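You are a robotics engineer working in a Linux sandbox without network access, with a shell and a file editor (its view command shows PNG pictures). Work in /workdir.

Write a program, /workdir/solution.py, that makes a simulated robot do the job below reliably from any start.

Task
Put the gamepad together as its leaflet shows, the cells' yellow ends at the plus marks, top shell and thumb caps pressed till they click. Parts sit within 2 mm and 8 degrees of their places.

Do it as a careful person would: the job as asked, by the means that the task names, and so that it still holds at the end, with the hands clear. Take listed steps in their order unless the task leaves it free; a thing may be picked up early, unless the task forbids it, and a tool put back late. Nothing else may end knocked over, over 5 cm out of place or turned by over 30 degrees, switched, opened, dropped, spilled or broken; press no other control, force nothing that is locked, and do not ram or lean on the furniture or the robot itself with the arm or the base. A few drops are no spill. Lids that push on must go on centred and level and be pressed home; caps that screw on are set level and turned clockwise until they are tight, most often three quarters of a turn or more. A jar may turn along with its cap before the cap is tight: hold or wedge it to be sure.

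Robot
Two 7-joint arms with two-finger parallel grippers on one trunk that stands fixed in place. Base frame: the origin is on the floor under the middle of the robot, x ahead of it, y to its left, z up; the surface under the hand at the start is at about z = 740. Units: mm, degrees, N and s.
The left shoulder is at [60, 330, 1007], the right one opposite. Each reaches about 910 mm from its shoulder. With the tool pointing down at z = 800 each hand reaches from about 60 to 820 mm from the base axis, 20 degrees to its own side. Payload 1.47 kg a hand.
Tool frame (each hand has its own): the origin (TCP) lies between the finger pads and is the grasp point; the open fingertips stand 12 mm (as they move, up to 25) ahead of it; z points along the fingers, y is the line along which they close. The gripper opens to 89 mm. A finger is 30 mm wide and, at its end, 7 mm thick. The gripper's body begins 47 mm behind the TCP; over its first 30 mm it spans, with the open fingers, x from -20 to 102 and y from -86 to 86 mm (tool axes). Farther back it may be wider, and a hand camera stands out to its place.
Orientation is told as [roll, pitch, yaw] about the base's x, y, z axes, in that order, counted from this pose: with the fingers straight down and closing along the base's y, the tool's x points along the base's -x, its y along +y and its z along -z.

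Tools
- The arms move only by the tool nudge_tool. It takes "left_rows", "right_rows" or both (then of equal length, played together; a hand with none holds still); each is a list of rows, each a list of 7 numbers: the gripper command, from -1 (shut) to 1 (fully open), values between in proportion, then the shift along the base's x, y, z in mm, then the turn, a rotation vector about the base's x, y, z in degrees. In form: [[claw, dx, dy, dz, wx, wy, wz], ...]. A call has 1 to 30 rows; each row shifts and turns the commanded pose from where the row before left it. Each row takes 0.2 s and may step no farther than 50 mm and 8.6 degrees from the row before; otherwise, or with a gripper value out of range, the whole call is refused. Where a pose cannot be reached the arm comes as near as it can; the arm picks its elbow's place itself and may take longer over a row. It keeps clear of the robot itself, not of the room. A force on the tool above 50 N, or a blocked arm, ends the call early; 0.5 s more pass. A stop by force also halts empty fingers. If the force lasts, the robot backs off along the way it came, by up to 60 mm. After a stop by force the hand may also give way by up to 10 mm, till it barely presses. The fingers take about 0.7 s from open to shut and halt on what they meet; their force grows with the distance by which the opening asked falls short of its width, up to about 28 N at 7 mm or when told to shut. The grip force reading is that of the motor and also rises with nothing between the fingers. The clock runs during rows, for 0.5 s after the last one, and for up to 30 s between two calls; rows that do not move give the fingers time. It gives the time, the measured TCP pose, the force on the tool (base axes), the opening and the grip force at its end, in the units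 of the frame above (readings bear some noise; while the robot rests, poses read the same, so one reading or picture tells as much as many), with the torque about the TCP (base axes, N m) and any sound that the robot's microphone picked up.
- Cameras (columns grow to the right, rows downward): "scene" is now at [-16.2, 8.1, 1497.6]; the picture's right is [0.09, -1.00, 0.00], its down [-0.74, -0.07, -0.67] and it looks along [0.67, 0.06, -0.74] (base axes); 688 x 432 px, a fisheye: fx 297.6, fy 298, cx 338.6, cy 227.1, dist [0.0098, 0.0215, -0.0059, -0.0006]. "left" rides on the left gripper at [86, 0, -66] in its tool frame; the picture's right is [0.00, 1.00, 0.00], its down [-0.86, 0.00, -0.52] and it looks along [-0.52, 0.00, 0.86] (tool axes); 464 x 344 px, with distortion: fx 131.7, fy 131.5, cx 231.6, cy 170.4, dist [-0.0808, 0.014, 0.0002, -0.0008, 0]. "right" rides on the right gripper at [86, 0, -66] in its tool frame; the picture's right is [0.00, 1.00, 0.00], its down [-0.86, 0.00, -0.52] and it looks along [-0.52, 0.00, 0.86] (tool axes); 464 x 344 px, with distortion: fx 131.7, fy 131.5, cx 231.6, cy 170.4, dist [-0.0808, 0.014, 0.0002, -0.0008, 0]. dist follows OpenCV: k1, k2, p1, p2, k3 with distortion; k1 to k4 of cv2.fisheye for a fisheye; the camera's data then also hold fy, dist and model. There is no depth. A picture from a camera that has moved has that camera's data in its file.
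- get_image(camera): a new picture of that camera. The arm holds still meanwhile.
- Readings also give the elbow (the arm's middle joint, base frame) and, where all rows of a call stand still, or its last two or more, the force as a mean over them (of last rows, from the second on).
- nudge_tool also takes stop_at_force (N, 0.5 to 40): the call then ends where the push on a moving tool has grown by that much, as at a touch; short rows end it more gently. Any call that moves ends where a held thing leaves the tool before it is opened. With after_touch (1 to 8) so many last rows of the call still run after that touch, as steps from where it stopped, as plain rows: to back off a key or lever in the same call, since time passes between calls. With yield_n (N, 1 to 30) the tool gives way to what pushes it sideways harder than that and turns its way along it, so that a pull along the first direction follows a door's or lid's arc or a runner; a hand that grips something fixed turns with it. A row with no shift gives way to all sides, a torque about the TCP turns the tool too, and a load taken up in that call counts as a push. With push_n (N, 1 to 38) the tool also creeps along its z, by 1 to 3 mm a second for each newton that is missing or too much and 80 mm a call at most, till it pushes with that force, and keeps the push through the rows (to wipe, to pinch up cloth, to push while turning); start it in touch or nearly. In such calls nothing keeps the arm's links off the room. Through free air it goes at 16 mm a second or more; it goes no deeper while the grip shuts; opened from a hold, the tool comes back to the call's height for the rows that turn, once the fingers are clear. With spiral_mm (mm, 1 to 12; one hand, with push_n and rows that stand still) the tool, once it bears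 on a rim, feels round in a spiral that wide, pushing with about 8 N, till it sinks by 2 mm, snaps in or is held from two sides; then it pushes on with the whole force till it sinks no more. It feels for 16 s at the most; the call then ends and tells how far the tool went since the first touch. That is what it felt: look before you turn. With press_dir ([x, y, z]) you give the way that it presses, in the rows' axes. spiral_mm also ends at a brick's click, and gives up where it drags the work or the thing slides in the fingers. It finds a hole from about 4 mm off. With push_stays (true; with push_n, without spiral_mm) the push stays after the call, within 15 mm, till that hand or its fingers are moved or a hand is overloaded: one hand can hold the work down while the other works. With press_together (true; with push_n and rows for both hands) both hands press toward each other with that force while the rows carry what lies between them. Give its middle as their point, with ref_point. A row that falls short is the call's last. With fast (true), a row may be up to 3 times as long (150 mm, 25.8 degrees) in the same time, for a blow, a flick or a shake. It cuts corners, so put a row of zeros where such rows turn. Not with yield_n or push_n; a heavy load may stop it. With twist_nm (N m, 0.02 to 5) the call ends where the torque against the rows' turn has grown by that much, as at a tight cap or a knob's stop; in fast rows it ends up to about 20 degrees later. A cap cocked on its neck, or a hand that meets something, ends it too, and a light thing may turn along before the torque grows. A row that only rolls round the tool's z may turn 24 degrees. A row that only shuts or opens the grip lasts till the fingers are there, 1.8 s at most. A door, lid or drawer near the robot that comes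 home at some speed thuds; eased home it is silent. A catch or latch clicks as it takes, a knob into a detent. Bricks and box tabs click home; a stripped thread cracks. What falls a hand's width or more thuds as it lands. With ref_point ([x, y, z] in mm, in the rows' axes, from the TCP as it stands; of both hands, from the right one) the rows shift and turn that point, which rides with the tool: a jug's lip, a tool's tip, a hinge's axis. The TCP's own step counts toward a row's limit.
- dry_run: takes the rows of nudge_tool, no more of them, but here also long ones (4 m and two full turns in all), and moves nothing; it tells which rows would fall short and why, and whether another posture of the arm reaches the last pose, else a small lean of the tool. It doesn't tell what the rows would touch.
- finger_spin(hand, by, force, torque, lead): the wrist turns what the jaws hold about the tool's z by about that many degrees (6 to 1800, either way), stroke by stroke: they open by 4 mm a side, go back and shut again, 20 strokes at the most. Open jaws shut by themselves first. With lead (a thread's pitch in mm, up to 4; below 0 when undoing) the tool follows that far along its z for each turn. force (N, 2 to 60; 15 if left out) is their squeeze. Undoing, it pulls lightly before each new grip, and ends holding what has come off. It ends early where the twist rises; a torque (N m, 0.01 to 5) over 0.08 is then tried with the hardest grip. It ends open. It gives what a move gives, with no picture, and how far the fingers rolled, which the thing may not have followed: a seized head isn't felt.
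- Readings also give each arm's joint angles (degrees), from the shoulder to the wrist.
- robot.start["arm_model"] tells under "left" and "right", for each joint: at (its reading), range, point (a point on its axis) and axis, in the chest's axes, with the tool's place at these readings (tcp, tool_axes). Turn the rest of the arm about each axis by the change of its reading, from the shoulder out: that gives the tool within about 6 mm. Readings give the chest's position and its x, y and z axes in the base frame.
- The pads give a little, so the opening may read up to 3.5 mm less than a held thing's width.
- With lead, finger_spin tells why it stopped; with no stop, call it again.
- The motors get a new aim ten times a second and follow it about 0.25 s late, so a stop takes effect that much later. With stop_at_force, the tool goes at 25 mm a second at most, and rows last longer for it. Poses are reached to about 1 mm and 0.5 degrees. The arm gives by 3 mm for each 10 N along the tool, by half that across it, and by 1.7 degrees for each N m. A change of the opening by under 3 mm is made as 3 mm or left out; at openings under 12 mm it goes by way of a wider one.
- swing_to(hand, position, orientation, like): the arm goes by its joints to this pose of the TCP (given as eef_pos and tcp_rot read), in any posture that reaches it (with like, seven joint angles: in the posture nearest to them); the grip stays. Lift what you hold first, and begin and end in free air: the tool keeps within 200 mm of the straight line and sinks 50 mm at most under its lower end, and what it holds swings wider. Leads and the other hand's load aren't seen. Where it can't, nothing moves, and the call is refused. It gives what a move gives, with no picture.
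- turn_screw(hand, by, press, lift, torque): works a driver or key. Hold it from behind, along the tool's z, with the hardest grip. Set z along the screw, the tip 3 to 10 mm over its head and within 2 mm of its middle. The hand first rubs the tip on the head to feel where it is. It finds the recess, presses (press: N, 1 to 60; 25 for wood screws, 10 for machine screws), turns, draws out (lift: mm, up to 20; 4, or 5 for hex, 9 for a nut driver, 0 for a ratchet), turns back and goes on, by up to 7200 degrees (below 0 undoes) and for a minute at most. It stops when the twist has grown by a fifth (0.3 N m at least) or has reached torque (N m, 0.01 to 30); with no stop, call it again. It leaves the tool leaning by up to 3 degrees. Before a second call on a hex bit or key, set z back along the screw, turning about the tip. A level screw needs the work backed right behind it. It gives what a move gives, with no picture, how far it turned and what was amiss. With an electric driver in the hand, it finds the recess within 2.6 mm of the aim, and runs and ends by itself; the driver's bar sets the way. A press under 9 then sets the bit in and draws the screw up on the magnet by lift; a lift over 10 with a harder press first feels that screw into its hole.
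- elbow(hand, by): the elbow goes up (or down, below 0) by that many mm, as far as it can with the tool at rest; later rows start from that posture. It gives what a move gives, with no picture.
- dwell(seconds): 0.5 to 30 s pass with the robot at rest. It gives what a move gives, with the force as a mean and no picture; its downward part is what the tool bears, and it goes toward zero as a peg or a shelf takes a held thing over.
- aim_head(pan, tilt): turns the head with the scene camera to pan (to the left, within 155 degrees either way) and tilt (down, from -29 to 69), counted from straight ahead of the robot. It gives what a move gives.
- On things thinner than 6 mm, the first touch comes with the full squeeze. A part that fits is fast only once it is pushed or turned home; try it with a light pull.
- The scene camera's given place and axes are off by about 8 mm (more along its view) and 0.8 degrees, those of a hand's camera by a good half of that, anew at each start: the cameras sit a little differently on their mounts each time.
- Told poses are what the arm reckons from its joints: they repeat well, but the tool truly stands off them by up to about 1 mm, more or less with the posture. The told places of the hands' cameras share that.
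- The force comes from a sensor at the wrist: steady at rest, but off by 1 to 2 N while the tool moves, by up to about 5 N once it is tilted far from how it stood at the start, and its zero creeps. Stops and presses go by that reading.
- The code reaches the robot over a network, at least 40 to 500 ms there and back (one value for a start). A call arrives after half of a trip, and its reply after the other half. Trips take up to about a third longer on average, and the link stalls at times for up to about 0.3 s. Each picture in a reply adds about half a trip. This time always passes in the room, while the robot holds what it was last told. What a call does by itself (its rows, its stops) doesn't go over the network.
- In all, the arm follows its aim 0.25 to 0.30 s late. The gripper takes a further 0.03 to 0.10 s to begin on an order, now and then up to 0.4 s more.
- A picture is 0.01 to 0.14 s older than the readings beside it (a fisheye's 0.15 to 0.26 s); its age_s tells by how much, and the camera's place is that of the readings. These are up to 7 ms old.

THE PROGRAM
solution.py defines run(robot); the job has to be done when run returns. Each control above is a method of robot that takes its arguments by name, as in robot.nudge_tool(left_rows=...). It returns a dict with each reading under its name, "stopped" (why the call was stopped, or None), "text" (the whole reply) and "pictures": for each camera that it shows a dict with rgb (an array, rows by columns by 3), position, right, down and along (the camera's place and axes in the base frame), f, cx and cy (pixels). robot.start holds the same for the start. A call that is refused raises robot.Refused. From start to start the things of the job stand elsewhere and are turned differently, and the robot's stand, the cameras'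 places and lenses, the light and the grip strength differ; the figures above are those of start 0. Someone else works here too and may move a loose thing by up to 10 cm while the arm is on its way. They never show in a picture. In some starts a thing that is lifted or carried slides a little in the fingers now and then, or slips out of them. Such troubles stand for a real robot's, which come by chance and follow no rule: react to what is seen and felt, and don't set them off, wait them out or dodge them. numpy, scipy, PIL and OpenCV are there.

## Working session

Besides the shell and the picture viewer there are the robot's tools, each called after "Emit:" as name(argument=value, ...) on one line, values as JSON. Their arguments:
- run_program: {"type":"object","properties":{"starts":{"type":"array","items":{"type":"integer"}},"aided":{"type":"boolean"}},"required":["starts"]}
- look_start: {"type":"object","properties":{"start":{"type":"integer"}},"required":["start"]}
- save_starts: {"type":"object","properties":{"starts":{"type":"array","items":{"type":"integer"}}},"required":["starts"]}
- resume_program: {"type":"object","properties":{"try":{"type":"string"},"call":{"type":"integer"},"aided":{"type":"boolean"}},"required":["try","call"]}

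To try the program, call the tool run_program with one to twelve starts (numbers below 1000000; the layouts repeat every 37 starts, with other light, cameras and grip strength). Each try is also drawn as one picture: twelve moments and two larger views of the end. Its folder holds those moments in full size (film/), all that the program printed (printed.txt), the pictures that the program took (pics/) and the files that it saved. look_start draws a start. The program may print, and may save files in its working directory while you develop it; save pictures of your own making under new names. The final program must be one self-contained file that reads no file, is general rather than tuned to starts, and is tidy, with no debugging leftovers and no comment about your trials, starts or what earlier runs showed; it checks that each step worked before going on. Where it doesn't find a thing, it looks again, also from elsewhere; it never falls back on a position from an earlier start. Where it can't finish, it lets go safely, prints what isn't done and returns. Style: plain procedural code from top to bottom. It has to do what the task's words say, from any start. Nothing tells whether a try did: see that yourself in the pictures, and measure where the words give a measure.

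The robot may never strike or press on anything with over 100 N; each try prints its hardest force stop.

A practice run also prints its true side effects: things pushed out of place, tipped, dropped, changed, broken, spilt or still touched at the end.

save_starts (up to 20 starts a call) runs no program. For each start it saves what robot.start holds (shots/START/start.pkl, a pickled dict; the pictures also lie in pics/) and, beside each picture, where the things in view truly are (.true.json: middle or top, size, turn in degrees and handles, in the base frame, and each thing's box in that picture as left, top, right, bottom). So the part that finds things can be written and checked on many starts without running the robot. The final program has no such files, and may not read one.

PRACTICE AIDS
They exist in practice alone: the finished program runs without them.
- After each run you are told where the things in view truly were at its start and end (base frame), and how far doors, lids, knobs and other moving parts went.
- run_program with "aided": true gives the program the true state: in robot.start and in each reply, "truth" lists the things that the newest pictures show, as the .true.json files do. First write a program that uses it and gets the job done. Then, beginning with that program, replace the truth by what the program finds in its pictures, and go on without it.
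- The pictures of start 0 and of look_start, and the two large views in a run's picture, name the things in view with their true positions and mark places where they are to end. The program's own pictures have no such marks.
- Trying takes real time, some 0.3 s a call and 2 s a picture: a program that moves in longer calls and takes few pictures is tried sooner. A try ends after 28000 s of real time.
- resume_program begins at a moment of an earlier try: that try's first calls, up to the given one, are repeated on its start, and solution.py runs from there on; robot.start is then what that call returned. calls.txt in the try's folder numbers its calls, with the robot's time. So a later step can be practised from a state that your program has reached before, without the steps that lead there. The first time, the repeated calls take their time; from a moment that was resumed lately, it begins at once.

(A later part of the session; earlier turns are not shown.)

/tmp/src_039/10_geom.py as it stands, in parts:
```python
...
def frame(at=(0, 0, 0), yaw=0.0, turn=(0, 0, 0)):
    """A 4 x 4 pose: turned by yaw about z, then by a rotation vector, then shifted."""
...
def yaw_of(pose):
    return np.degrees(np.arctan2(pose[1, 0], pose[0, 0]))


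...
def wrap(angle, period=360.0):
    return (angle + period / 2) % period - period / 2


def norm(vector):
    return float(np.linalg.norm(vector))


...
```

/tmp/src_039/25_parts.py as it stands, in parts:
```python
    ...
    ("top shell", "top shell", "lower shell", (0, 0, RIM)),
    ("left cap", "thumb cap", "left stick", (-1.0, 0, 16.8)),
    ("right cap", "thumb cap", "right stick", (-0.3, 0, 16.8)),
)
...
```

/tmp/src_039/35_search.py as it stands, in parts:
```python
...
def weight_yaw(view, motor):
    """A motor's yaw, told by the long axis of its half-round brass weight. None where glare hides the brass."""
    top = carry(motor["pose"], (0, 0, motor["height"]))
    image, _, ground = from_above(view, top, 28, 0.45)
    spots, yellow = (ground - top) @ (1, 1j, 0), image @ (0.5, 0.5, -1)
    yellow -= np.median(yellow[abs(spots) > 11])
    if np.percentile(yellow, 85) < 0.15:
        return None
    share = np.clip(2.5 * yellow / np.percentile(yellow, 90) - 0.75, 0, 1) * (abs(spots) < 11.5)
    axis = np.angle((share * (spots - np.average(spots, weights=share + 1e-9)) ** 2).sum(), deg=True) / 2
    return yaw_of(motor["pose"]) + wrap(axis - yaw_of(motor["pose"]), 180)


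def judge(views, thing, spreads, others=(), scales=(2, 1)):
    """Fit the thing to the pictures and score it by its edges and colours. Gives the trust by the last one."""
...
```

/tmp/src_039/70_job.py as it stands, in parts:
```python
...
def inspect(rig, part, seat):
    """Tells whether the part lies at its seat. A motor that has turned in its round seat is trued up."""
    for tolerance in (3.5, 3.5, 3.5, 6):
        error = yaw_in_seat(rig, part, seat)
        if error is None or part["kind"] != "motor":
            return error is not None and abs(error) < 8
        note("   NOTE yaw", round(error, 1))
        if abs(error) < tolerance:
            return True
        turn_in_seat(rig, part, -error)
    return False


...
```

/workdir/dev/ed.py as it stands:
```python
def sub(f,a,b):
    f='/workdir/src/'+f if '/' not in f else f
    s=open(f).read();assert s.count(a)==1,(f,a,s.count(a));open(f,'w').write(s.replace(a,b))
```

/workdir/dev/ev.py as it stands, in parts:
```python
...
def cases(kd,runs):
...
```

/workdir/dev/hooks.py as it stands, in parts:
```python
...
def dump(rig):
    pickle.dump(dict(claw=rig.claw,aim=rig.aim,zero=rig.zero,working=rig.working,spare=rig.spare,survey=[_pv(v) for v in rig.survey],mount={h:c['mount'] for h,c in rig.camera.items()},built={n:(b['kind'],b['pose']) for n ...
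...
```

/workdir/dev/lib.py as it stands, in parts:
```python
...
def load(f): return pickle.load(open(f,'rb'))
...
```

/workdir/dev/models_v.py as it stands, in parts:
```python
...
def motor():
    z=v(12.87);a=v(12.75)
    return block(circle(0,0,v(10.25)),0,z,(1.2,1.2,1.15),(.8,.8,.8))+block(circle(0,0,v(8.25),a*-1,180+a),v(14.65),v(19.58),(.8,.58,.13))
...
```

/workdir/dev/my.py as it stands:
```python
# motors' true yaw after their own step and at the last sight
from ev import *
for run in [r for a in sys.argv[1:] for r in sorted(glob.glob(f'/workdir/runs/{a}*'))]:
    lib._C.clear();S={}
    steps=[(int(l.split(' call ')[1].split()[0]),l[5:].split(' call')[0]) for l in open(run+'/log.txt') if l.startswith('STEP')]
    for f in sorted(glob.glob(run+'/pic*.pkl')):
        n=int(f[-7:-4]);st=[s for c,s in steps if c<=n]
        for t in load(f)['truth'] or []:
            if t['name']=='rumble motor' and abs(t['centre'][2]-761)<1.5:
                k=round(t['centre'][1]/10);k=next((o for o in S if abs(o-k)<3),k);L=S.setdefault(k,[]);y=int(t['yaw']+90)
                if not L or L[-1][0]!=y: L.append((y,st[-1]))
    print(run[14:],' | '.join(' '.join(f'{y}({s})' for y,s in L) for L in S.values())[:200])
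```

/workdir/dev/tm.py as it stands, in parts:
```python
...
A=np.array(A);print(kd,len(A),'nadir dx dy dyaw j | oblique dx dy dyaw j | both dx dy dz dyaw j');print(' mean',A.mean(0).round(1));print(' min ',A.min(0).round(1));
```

```bash
cd /workdir/dev && head -50 my2.py my3.py my4.py ev.py | cut -c1-260
```

```text
==> my2.py <==
from my import *
for dot in (0,1):
 for top in (19.6,):
  for ang in (6,8,10):
    for r in (8.5,8.9):
        f=block(circle(0, 0, 10.1), 0, 12.9, (0.8, 0.78, 0.72), CHROME)+block(circle(0, 0, r, -ang, 180+ang), 14.65, top, (0.8, 0.58, 0.13), BRASS)
        if dot: f+=block(circle(0,0,1),12.9,20.3,(0.8, 0.78, 0.72),CHROME)
        print(dot,top,ang,r,test(f),flush=True)

==> my3.py <==
from lib import *
for run in [r for a in sys.argv[1:] for r in sorted(glob.glob(f'/workdir/runs/{a}*'))]:
    row=[]
    for f in sorted(glob.glob(run+'/fit*.pkl')):
        r=load(f);b,sp=r['loose'][0]
        if b['kind']!='motor': continue
        v=r['views'][-1]
        if not isinstance(v['pic'],int): continue
        d=load(f"{run}/pic{v['pic']:03d}.pkl");pose=v['tool']@b['pose'] if b['hand'] else b['pose']
        T=[t for t in d['truth'] or [] if t['name']=='rumble motor']
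        if not T: continue
        t=min(T,key=lambda t:norm(t['centre'][:2]-pose[:2,3]))
        hy=lean_and_yaw(v['tool'])[1]
        if b['hand']: row.append(f"held {wrap(t['yaw']-hy,180):.1f} tilt {t['tilt']:.1f} (world {t['yaw']+90:.1f})")
        elif len(r['views'])==2: row.append(f"| hover {wrap(t['yaw']-hy,180):.1f} lean {tilt_of(v['tool']):.0f}")
        else: row.append(f"seat {t['yaw']+90:.1f}")
    print(run.split('/')[-1],*row)

==> my4.py <==
from ev import *
R={}
for what,f,V,th,S,t in cases('motor',['02']):
    if what=='held': continue
    for v in V:
        eye=(v['tool']@v['camera']['mount'])[:3,3]
        if norm(eye[:2]-t['centre'][:2])>30: continue
        th['pose']=frame((*t['centre'][:2],t['foot_top_z'][0]),t['yaw']+2);judge([v],th,(2,2,0,0,0,8),S);e1=wrap(yaw_of(th['pose'])-t['yaw'])
        top=carry(th['pose'],(0,0,19.9));im,_,g=from_above(v,top,28,.45);T=tints(im)
        xy=g[...,:2]-top[:2];row=[e1]
        for Y in (-T[...,1],(im[...,0]+im[...,1])/2-im[...,2]):
            lo=np.median(Y[np.hypot(*xy.T).T>11]);hi=np.percentile(Y,90);w=np.clip(((Y-lo)/(hi-lo)-.3)/.4,0,1)*(np.hypot(*xy.T).T<11.5)
            c=np.tensordot(w,xy,2)/w.sum();d=xy-c;z=d[...,0]+1j*d[...,1]
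            row.append(wrap(np.degrees(np.angle((w*z*z).sum()))/2-t['yaw'],180))
        R.setdefault('seat' if t['foot_top_z'][0]>746 else 'tray',[]).append(row)
for k,A in R.items():
    A=np.array(A);print(k,len(A),A.mean(0).round(1),A.std(0).round(1),abs(A).max(0).round(1))
print(np.array(R['seat']).round(1).T)

==> ev.py <==
# usage: ev.py kind runs... : every stored view with that kind in a fit, scored against truth
from lib import *
import lib
NAMES={'speaker':'speaker','motor':'rumble motor','cell':'battery cell','board':'gamepad board','stick module':'plug-in stick module','direction pad':'direction pad','menu strip':'menu key strip','button pad':'button pad','top shell':'top shell','thumb cap':'r
def cases(kd,runs):
    for run in [r for a in runs for r in sorted(glob.glob(f'/workdir/runs/{a}*'))]:
        lib._C.clear();done=set()
        for f in sorted(glob.glob(run+'/fit*.pkl')):
            r=load(f);b,sp=r['loose'][0]
            if b['kind']!=kd or not isinstance(r['views'][0]['pic'],int): continue
            key=tuple(v['pic'] for v in r['views'])
            if key in done: continue
            done.add(key)
            V,L,S,k=loadfit(f);th=L[0][0];v=V[-1]
            pose=v['tool']@th['pose'] if b['hand'] else th['pose']
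            T=[t for t in v['truth'] or [] if t['name']==NAMES[kd]]
            if not T: continue
            t=min(T,key=lambda t:norm(t['centre'][:2]-pose[:2,3]))
            if norm(t['centre'][:2]-pose[:2,3])>6: continue
            if b['hand']: what='held'
            elif t['tilt']>2: continue
            elif t['foot_top_z'][0]>KINDS[kd]['level']+2: what='seat'
            elif len(V)==2: what='pick'
            else: continue
            if what!='held': th['pivot']=frame((0,0,th['height']/2))
            yield what,f,V,th,S,t
def err(v,th,t):
    pose=v['tool']@th['pose'] if th['hand'] else th['pose']
    e=inv(level(v['tool']))[:3,:3]@(carry(pose,(0,0,th['height']/2))-t['centre'])
    return [*e,wrap(yaw_of(pose)-t['yaw'],th['period'] or 1e-3)]
if __name__=='__main__':
    kd=sys.argv[1];R={};rng=np.random.default_rng(0)
    for what,f,V,th,S,t in cases(kd,sys.argv[2:]):
        p0=frame((*t['centre'][:2],t['foot_top_z'][0]),t['yaw'])@frame((*rng.normal(0,.7,2),0),rng.normal(0,3))
        if what=='pick':
            for nm,views in (('nadir',V[:1]),('hover',V[1:]),('both',V)):
                th['pose']=p0.copy();j=judge(views,th,(3,3,0,0,0,8),S);R.setdefault(nm,[]).append(err(views[-1],th,t)+[j,likeness(views[-1],th,S)])
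        elif what=='seat':
            th['pose']=p0.copy();j=judge(V[-1:],th,(2,2,0,0,0,5),S);R.setdefault(what,[]).append(err(V[-1],th,t)+[j,likeness(V[-1],th,S)])
        else:
            p0=th['pose'].copy();R.setdefault('held0',[]).append(err(V[0],th,t)+[0,0])
            for d in (1,3):
                th['pose']=p0.copy();j=judge(V,th,d*np.array([0.4,0.3,0.7,1,1.5,2]),S);R.setdefault(what+str(d),[]).append(err(V[0],th,t)+[j,likeness(V[-1],th,S)])
    for k,A in R.items():
        A=np.array(A);print(f'{k:6}',len(A),'mean',A.mean(0).round(2),'sd',A.std(0).round(2),'min',A[:,-2:].min(0).round(2),'maxyaw',abs(A[:,3]).max().round(1))
```

```bash
cd /workdir/dev && cat > my5.py <<'E'
from ev import *
R=[];N=[]
for what,f,V,th,S,t in cases('motor',sys.argv[1:]):
    if what!='seat': continue
    v=V[-1];eye=(v['tool']@v['camera']['mount'])[:3,3]
    if norm(eye[:2]-t['centre'][:2])>50: continue
    th['pose']=frame((*t['centre'][:2],t['foot_top_z'][0]),-90);j=judge([v],th,(2,2,0,0,0,5),S);e1=wrap(yaw_of(th['pose'])-t['yaw'])
    w=weight_yaw(v,th);e2=np.nan if w is None else wrap(w-t['yaw'])
    judge([v],th,(2,2,0,0,0,15),S);e3=wrap(yaw_of(th['pose'])-t['yaw'])
    R.append([t['yaw']+90,e1,e2,e3,j]);N.append((f,v['n']))
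R=np.array(R);pickle.dump((R,N),open('my5.pkl','wb'))
ok=~np.isnan(R[:,2]);print(len(R),ok.sum());A=R[ok]
for nm,e in (('fit',A[:,1]),('weight',A[:,2]),('fit15',A[:,3]),('mean',(A[:,1]+A[:,2])/2),('mean15',(A[:,3]+A[:,2])/2)): print(nm,e.mean().round(2),e.std().round(2),np.sort(abs(e))[-6:].round(1))
for r,n in zip(R,N):
    if max(abs(r[1:4]))>3.2: print(n[0][14:],n[1],r.round(1))
E
export OMP_NUM_THREADS=1; time python3 my5.py 02 03
```

```text
151 147
fit -0.04 1.48 [3.1 3.2 3.2 4.  4.1 4.2]
weight 0.41 1.26 [2.9 3.2 3.2 3.6 5.4 6.1]
fit15 0.04 1.53 [3.3 3.4 3.6 4.1 4.6 6.2]
mean 0.19 1.07 [2.4 2.5 2.6 2.9 3.3 3.5]
mean15 0.23 1.07 [2.9 2.9 3.  3.1 3.2 3.4]
026_start62/fit020.pkl 119 [10.  -3.  -3.6 -2.   1.7]
028_start9/fit016.pkl 145 [ 4.  -4.2 -1.6 -4.1  2.3]
029_start12/fit017.pkl 104 [-1.   1.6  1.9  4.6  2. ]
032_start22/fit019.pkl 109 [-1.   2.2  2.4  3.6  2.3]
035_start33/fit014.pkl 88 [-4.   4.1  2.9  3.4  2.2]
035_start33/fit019.pkl 111 [-5.   4.  -0.9  2.5  2.2]
036_start40/fit016.pkl 90 [ 2.   1.7 -1.4  3.2  1.8]
036_start40/fit023.pkl 115 [2.  3.  0.7 6.2 1.8]
038_start114/fit019.pkl 121 [-2.   3.2 -0.4  3.3  2.2]
039_start122/fit014.pkl 86 [ 1.  -0.9  1.7  3.2  2.1]
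039_start132/fit014.pkl 86 [ 1.   0.6 -5.4 -0.4  2. ]
039_start132/fit015.pkl 94 [ 5.   0.8 -6.1  2.2  2. ]
real	0m28.334s
user	0m27.784s
sys	0m0.298s
```

```bash
cd /workdir/dev && cat > my6.py <<'E'
from ev import *
R=[];N=[]
for what,f,V,th,S,t in cases('motor',sys.argv[1:]):
    if what!='pick': continue
    th['pose']=frame(th['pose'][:3,3],yaw_of(th['pose']));j=judge(V,th,(3,3,0,0,0,8),S);e1=wrap(yaw_of(th['pose'])-t['yaw'])
    w=weight_yaw(V[0],th);e2=np.nan if w is None else wrap(w-t['yaw'])
    R.append([t['yaw']+90,e1,e2,0,j]);N.append((f,V[0]['n']))
R=np.array(R)
ok=~np.isnan(R[:,2]);print(len(R),ok.sum());A=R[ok]
for nm,e in (('fit',A[:,1]),('weight',A[:,2]),('mean',(A[:,1]+A[:,2])/2)): print(nm,e.mean().round(2),e.std().round(2),np.sort(abs(e))[-6:].round(1))
for r,n in zip(R,N):
    if max(abs(r[1:4]))>4: print(n[0][14:],n[1],r.round(1))
E
export OMP_NUM_THREADS=1; time python3 my6.py 02 03
```

```text
171 171
fit 0.72 1.62 [4.  4.4 4.4 4.8 5.1 6.3]
weight -0.03 1.49 [3.2 3.3 3.6 3.7 3.8 5.7]
mean 0.34 0.93 [2.1 2.1 2.1 2.4 2.8 3.2]
024_start50/fit024.pkl 91 [-18.    4.   -0.6   0.    0.6]
024_start54/fit020.pkl 81 [-3.   4.4 -1.6  0.   1.7]
027_start62/fit015.pkl 171 [-8.   4.8  1.7  0.   0.9]
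028_start8/fit013.pkl 168 [21.   0.1 -5.7  0.   1.2]
035_start31/fit010.pkl 72 [-7.   5.1 -2.2  0.   1.4]
038_start111/fit036.pkl 152 [12.   6.3 -3.8  0.   1.8]
039_start122/fit015.pkl 93 [-26.    4.4  -0.9   0.    1.3]
real	0m22.505s
user	0m22.325s
sys	0m0.208s
```

```bash
cd /workdir && awk '/STEP left cap/,/STEP right cap/' runs/039_start122/log.txt | grep -v "^  c" | cut -c1-200 | tr '\n' ' ' | sed 's/   TOUCH//g; s/   fit/\nfit/g; s/   SEARCH/\nSEARCH/g' ; echo; awk '/STEP right cap/,/STEP xx/' runs/039_start126/log.txt | grep -v "^  c" | cut -c1-200 | tr '\n' ' ' | sed 's/   TOUCH//g; s/   fit/\nfit/g; s/   SEARCH/\nSEARCH/g'; echo; awk '/STEP left cap/,/STEP right cap/' runs/039_start125/log.txt | grep -v "^  c" | cut -c1-200 | tr '\n' ' ' | sed 's/   TOUCH//g; s/   fit/\nfit/g; s/   SEARCH/\nSEARCH/g'
```

```text
STEP left cap call 292 t 671.7 real 1081 
SEARCH thumb cap [6, 8, 10, 13, 15, 17] [722.3 -201.7 744.0 | 0.0 0.0 0.0] 12 2.16 
SEARCH thumb cap [295] [723.0 -201.7 744.0 | 0.0 0.0 0.0] 2 2.05 
fit066 [0.76 0.78] top shell [580.8 30.0 760.8 | 0.2 -0.4 -90.0] d[-1.2, 0.7, 1.0, 0.4, 0.2, 0.2] 
fit067 [0.6  0.66] stick module [585.1 48.6 764.5 | 0.0 0.0 -90.0] d[0.5, 0.3, -0.0, 0.0, 0.0, -0.0] 
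fit068 [0.88 0.7 ] thumb cap [722.9 -201.7 744.0 | 0.0 0.0 -90.0] d[0.0, -0.1, 0.0, 0.0, 0.0, 0.0]       JUDGE 1.60 
fit069 [0.79] top shell [581.1 29.7 760.1 | 0.1 -0.1 -89.8] d[0.3, 0.3, 0.3, 0.1, 0.1, 0.3] 
fit070 [0.26] thumb cap held [0.3 -0.1 -31.9 | -0.0 -4.9 -0.0] d[-0.5, -0.1, 0.5, -0.1, -5.1, 0.0]       JUDGE 0.49 
fit071 [0.25] thumb cap held [0.1 -0.0 -32.3 | 0.0 -0.6 -0.0] d[-0.0, -0.0, 0.1, -0.1, -0.8, 0.0]  [ 0.8 -0.3] 5.6 -1.5  [-0.5  0.4] 5.7 -1.5  [ 0.7 -0.4] 5.5 -1.5  [-0.7  0. ] 5.7 -1.5  [-0.4  0. ] 5.5 -1.5  [0.6 0.6] 5.1 -1.5  [ 0.5 -1.1] 5.5 -1.5  [-0.2 -0.4] 5.5 -1.5  [-0.  0.] 5.6 -1.5  [-0.2  1. ] 5.5 -1.5  [ 0.3 -0.6] 5.5 -1.5  [-0.3 -1.2] 5.7 -1.5  [-0.3  0.1] 5.6 -1.5  [-1.2 -0.4] 5.8 -1.5  [0.8 0.7] 5.8 -1.5  [-0.1  0.2] 5.6 -1.5 
fit072 [0.79] top shell [581.1 29.8 760.1 | 0.1 -0.1 -89.7] d[-0.0, 0.0, 0.3, 0.1, 0.1, 0.1] 
fit073 [0.35] thumb cap held [0.6 -0.3 -32.1 | -0.8 -4.7 -0.1] d[-0.2, -0.1, 0.2, -0.8, -4.1, -0.0]       JUDGE 0.66 
fit074 [0.35] thumb cap held [0.2 -0.1 -32.3 | -0.1 -1.2 -0.0] d[0.0, -0.1, 0.1, -0.1, -0.6, -0.0]  [-0.4 -0.3] 5.8 -1.5  [1.6 0. ] 5.4 -1.5  [-1.3 -0.8] 5.8 -1.5  [ 0.9 -0.8] 5.7 -1.5  [-0.8  0.6] 5.8 -1.5  [ 0.3 -1. ] 5.6 -1.5  [1.5 0.5] 5.4 -1.5  [0.2 1.3] 5.6 -1.5  [-1.3  0.3] 5.7 -1.5  [-0.7 -1.2] 5.8 -1.5  [-1.4  1.5] 5.8 -1.5  [ 0.1 -1.8] 5.4 -1.5  [ 2.  -0.6] 5.6 -1.5  [ 0.9 -1.2] 5.6 -1.5  [-1.   0.9] 5.9 -1.5  [0.6 1.9] 5.8 -1.5    SEATED True False    TRUE 380 [726, -150, 751] yaw -94.0 tilt 0 z [744.0, 759.0]    TRUE 380 [431, 30, 747] yaw -95.0 tilt 0 z [740.0, 755.0] 
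SEARCH thumb cap [380] [430.5 29.6 740.0 | 0.0 0.0 0.0] 1 2.09 
SEARCH thumb cap q1 [380] [430.2 29.4 740.0 | 0.0 0.0 88.4] 4 0.96 
SEARCH thumb cap q2 [380] [430.6 30.2 740.0 | 0.0 0.0 0.0] 1 1.85 
fit075 [0.91 0.9 ] thumb cap [430.5 30.2 740.3 | 2.2 0.4 -0.1] d[0.0, 0.3, 0.3, 2.2, 0.4, -0.1]       JUDGE 2.03 
fit076 [0.8 0.8] thumb cap [430.7 30.2 741.8 | 1.9 -1.0 -0.3] d[0.1, -0.2, 1.8, 1.9, -1.0, -0.3]       JUDGE 1.79 
fit077 [0.64 0.56] thumb cap [430.7 28.2 735.5 | -13.8 1.8 89.6] d[0.9, -0.8, -4.8, 1.5, 13.8, 1.2]       JUDGE 0.87 
fit078 [0.65 0.85] thumb cap [421.0 29.8 751.4 | 2.1 54.9 -178.4] d[2.7, 0.5, 7.6, -1.7, -55.0, 3.7]       JUDGE 1.84    RIVALS False []    CONFIRM f75 ok q0 431 30 748 -0/2 2.1 1.8q2 1.5q1 
fit079 [0.76 0.79] top shell [581.1 30.1 760.7 | 0.1 -0.4 -90.1] d[-0.3, -0.1, 0.9, 0.4, 0.1, -0.4] 
fit080 [0.65 0.63] stick module [586.3 49.8 764.5 | 0.0 0.0 -90.1] d[-1.2, 0.9, -0.0, 0.0, 0.0, 0.0] 
fit081 [0.91 0.7 ] thumb cap [430.5 29.7 740.0 | 0.0 0.0 -90.1] d[0.2, -0.0, 0.0, 0.0, 0.0, 0.0]       JUDGE 1.62 
fit082 [0.81] top shell [581.2 29.8 760.6 | -0.2 -0.3 -90.1] d[0.2, 0.1, 0.8, 0.3, -0.2, -0.1] 
fit083 [0.45] thumb cap held [1.0 -0.1 -32.5 | -0.8 -1.5 180.0] d[0.6, -0.0, -0.0, -0.6, -1.4, 0.1]       JUDGE 0.82 
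fit084 [0.44] thumb cap held [0.4 0.0 -32.1 | -0.2 -0.2 179.9] d[0.2, 0.0, 0.4, -0.0, -0.1, 0.0]  [ 0.9 -0.4] 6.7 -1.5  [-0.  0.] 0.9 -1.5 
fit085 [0.85] thumb cap [586.4 51.2 781.3 | 0.0 0.0 -90.1] d[-0.7, -0.1, 0.0, 0.0, 0.0, 0.0]       JUDGE 1.90    PROBE 0.7    PROBE -0.0 STEP right cap call 408 t 895.5 real 1524 
STEP right cap call 339 t 775.9 real 1284 
SEARCH thumb cap [6, 8, 10, 13, 15, 17] [743.8 -177.8 744.0 | 0.0 0.0 0.0] 11 2.12 
SEARCH thumb cap [341] [740.9 -126.3 744.0 | 0.0 0.0 0.0] 1 1.96 
SEARCH thumb cap [343] [740.6 -125.8 744.0 | 0.0 0.0 0.0] 1 2.03 
fit073 [0.79 0.85] top shell [581.9 30.8 761.1 | 0.1 -0.3 -90.2] d[-0.5, -0.1, 1.3, 0.3, 0.1, -0.3] 
fit074 [0.57 0.59] stick module [586.7 11.9 764.5 | 0.0 0.0 -90.2] d[-0.0, 0.9, -0.0, 0.0, 0.0, -0.0] 
fit075 [0.9  0.75] thumb cap [740.6 -125.9 744.0 | 0.0 0.0 -90.2] d[0.1, -0.0, 0.0, 0.0, 0.0, -0.0]       JUDGE 1.73 
fit076 [0.83] top shell [581.8 30.9 760.6 | 0.3 -0.3 -90.1] d[-0.0, -0.2, 0.8, 0.3, 0.3, 0.1] 
fit077 [0.42] thumb cap held [1.3 -0.1 -31.4 | -1.0 -3.4 -0.1] d[0.0, 0.1, 0.6, -0.8, -3.3, 0.0]       JUDGE 0.82 
fit078 [0.41] thumb cap held [1.1 0.0 -31.3 | -0.3 -0.5 -0.1] d[0.2, 0.0, 0.8, -0.1, -0.4, -0.0]  [0.6 0.6] 6.6 -1.5  [0.1 0. ] 6.4 -1.5  [-0.7 -0.6] 6.5 -1.5  [ 0.5 -0.5] 6.6 -1.5  [-0.4 -0.1] 6.5 -1.5  [-0.5  0.5] 6.6 -1.5  [ 0.1 -0.4] 6.5 -1.5  [ 0.4 -0.3] 6.7 -1.5  [0.1 1. ] 6.6 -1.5  [1.3 0. ] 6.6 -1.5  [-0.6 -0.5] 6.7 -1.5  [ 0.4 -1.4] 6.6 -1.5  [-0.4 -1. ] 6.6 -1.5  [-0.1  0.5] 6.6 -1.5  [-0.6  0.5] 6.4 -1.5  [0.5 0.3] 6.4 -1.5 
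fit079 [0.83] top shell [581.8 31.0 760.6 | 0.2 -0.3 -90.1] d[-0.0, -0.0, 0.8, 0.3, 0.2, -0.1] 
fit080 [0.41] thumb cap held [1.1 -0.1 -31.2 | -0.8 -2.1 -0.1] d[-0.3, 0.0, 0.1, -0.5, -1.7, -0.0]       JUDGE 0.80 
fit081 [0.39] thumb cap held [1.1 -0.0 -31.3 | -0.4 -0.9 -0.1] d[-0.0, -0.0, 0.0, -0.1, -0.4, 0.0]  [ 1.5 -0.4] 6.5 -1.5  [-1.4 -0.2] 6.6 -1.5  [ 0.8 -0.3] 6.5 -1.5  [-1.1 -0.1] 6.4 -1.5  [-1.9  1.1] 6.4 -1.5  [-0.  -1.2] 6.3 -1.5  [ 1.1 -1.1] 6.6 -1.5  [-1.1 -1.1] 6.5 -1.5  [1.3 0.8] 6.6 -1.5  [-1.2  0.7] 6.6 -1.5  [-1.2  1.6] 6.5 -1.5  [1.1 1.1] 0.9 -1.5 
fit082 [0.78] thumb cap [586.1 14.3 781.3 | 0.0 0.0 -90.1] d[-2.0, -0.5, 0.0, 0.0, 0.0, 0.0]       JUDGE 1.68    PROBE 0.8    PROBE -0.4 
STEP left cap call 312 t 665.5 real 1122 
SEARCH thumb cap [6, 8, 10, 13, 15, 17] [736.7 -194.8 744.0 | 0.0 0.0 0.0] 10 2.14 
SEARCH thumb cap [315] [736.7 -194.4 744.0 | 0.0 0.0 0.0] 2 2.03 
fit066 [0.79 0.81] top shell [580.1 29.8 760.9 | 0.2 -0.6 -89.9] d[-0.3, -0.5, 1.1, 0.6, 0.2, 0.1] 
fit067 [0.62 0.55] stick module [584.3 48.0 764.5 | 0.0 0.0 -89.9] d[0.8, 0.2, -0.0, 0.0, 0.0, 0.0] 
fit068 [0.89 0.72] thumb cap [736.6 -194.5 744.0 | 0.0 0.0 -89.9] d[0.0, -0.1, 0.0, 0.0, 0.0, 0.0]       JUDGE 1.68 
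fit069 [0.8] top shell [580.9 28.9 760.2 | 0.1 -0.0 -89.8] d[0.9, 0.7, 0.4, 0.0, 0.1, 0.2] 
fit070 [0.43] thumb cap held [-0.4 -0.2 -31.3 | -0.9 0.1 0.2] d[-0.1, -0.0, 1.2, -1.0, 0.0, 0.0]       JUDGE 0.85 
fit071 [0.42] thumb cap held [-0.1 -0.1 -32.1 | -0.1 0.1 0.2] d[0.2, -0.0, 0.5, -0.2, 0.0, -0.0]  [-0.3  0.6] 5.9 -1.5  [ 0.  -0.1] 5.8 -1.5  [-0.4 -0.5] 5.9 -1.5  [0.2 0.2] 5.7 -1.5  [ 0.6 -0.9] 5.8 -1.5  [-0.5  0.5] 5.7 -1.5  [ 0.5 -0.1] 5.7 -1.5  [-1.  -0.3] 5.6 -1.5  [0.3 0.9] 5.8 -1.5  [ 0.3 -0.8] 5.7 -1.5  [1.  0.8] 5.7 -1.5  [-1.  -0.5] 5.7 -1.5  [1.2 0.3] 5.7 -1.5  [-0.2 -0.9] 5.8 -1.5  [-0.9 -0.6] 5.8 -1.5  [-1.   1.3] 5.6 -1.5 
fit072 [0.8] top shell [580.7 29.6 760.2 | 0.1 -0.1 -89.7] d[-0.7, -0.2, 0.4, 0.1, 0.1, 0.1] 
fit073 [0.49] thumb cap held [-0.1 -0.2 -30.2 | -2.1 -4.0 0.1] d[-0.7, 0.2, 1.9, -2.1, -4.1, -0.0]       JUDGE 0.96 
fit074 [0.47] thumb cap held [0.0 -0.1 -31.6 | -0.3 -0.1 0.2] d[0.1, 0.0, 0.5, -0.2, -0.3, -0.0]  [-0.   0.6] 6.1 -1.5  [-0.5 -0. ] 6.3 -1.5  [0.1 0.9] 6.3 -1.5  [-1.2 -0.4] 6.2 -1.5  [0.4 1.1] 0.4 -1.5 
fit075 [0.82] thumb cap [584.5 51.6 781.3 | 0.0 0.0 -89.7] d[-2.7, -0.2, 0.0, 0.0, 0.0, 0.0]       JUDGE 1.74    PROBE 0.7    PROBE -0.6 STEP right cap call 381 t 791.5 real 1415 
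```

```bash
cd /workdir && python3 - <<'E'
exec(open('dev/ed.py').read())
sub('35_search.py','''    """A motor's yaw, told by the long axis of its half-round brass weight. None where glare hides the brass."""''',
'''    """A motor's yaw, told by the long axis of its half-round brass weight. None where glare hides the brass.

    Where the fitted yaw about agrees, the mean of the two is surer than either.
    """''')
sub('35_search.py','''    return yaw_of(motor["pose"]) + wrap(axis - yaw_of(motor["pose"]), 180)
''','''    turn = wrap(axis - yaw_of(motor["pose"]), 180)
    return yaw_of(motor["pose"]) + (turn / 2 if abs(turn) < 11 else turn)
''')
sub('70_job.py','for tolerance in (3.5, 3.5, 3.5, 6):','for tolerance in (3, 3, 3, 6):')
sub('25_parts.py','(-1.0, 0, 16.8)','(-1.2, 0.1, 16.8)')
sub('25_parts.py','(-0.3, 0, 16.8)','(-0.5, 0.1, 16.8)')
E
cd dev; export OMP_NUM_THREADS=1; python3 - <<'E'
import pickle,numpy as np
R,N=pickle.load(open('my5.pkl','rb'))
A=R[~np.isnan(R[:,2])]
d=A[:,2]-A[:,1];print(np.sort(abs(d))[-8:].round(1))
print(A[abs(A[:,0])>4].round(1))
E
cd ..; python3 build.py hooks; cp -r src /tmp/src_040
```

```text
[3.3 3.6 3.7 3.8 4.4 4.9 6.  6.9]
[[-6.   1.9  1.9  1.   2.1]
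 [-8.   1.4  0.6 -0.1  2.3]
 [-6.   2.1  0.6  1.2  2. ]
 [-9.   3.1  0.2  1.7  2.3]
 [-5.   1.8  1.   0.   2.3]
 [ 7.  -0.7  1.6 -0.9  2.1]
 [10.  -3.  -3.6 -2.   1.7]
 [10.  -3.2 -0.1 -1.4  1.4]
 [ 9.  -2.2 -0.9  0.3  2.3]
 [-6.   0.8  0.9  0.4  2.2]
 [ 6.  -2.9 -1.3 -1.   2.1]
 [ 5.  -1.4 -0.2 -1.3  2.3]
 [ 5.  -0.4 -0.4 -1.   2.3]
 [ 7.  -0.9 -0.3 -1.3  2.3]
 [-5.   4.  -0.9  2.5  2.2]
 [-8.   3.1  0.   0.9  2.2]
 [-9.   1.4 -0.8  1.1  2.3]
 [-5.   3.   0.8  2.9  2.3]
 [ 7.  -1.1 -0.2  1.7  2.3]
 [ 5.   0.8 -6.1  2.2  2. ]]
```

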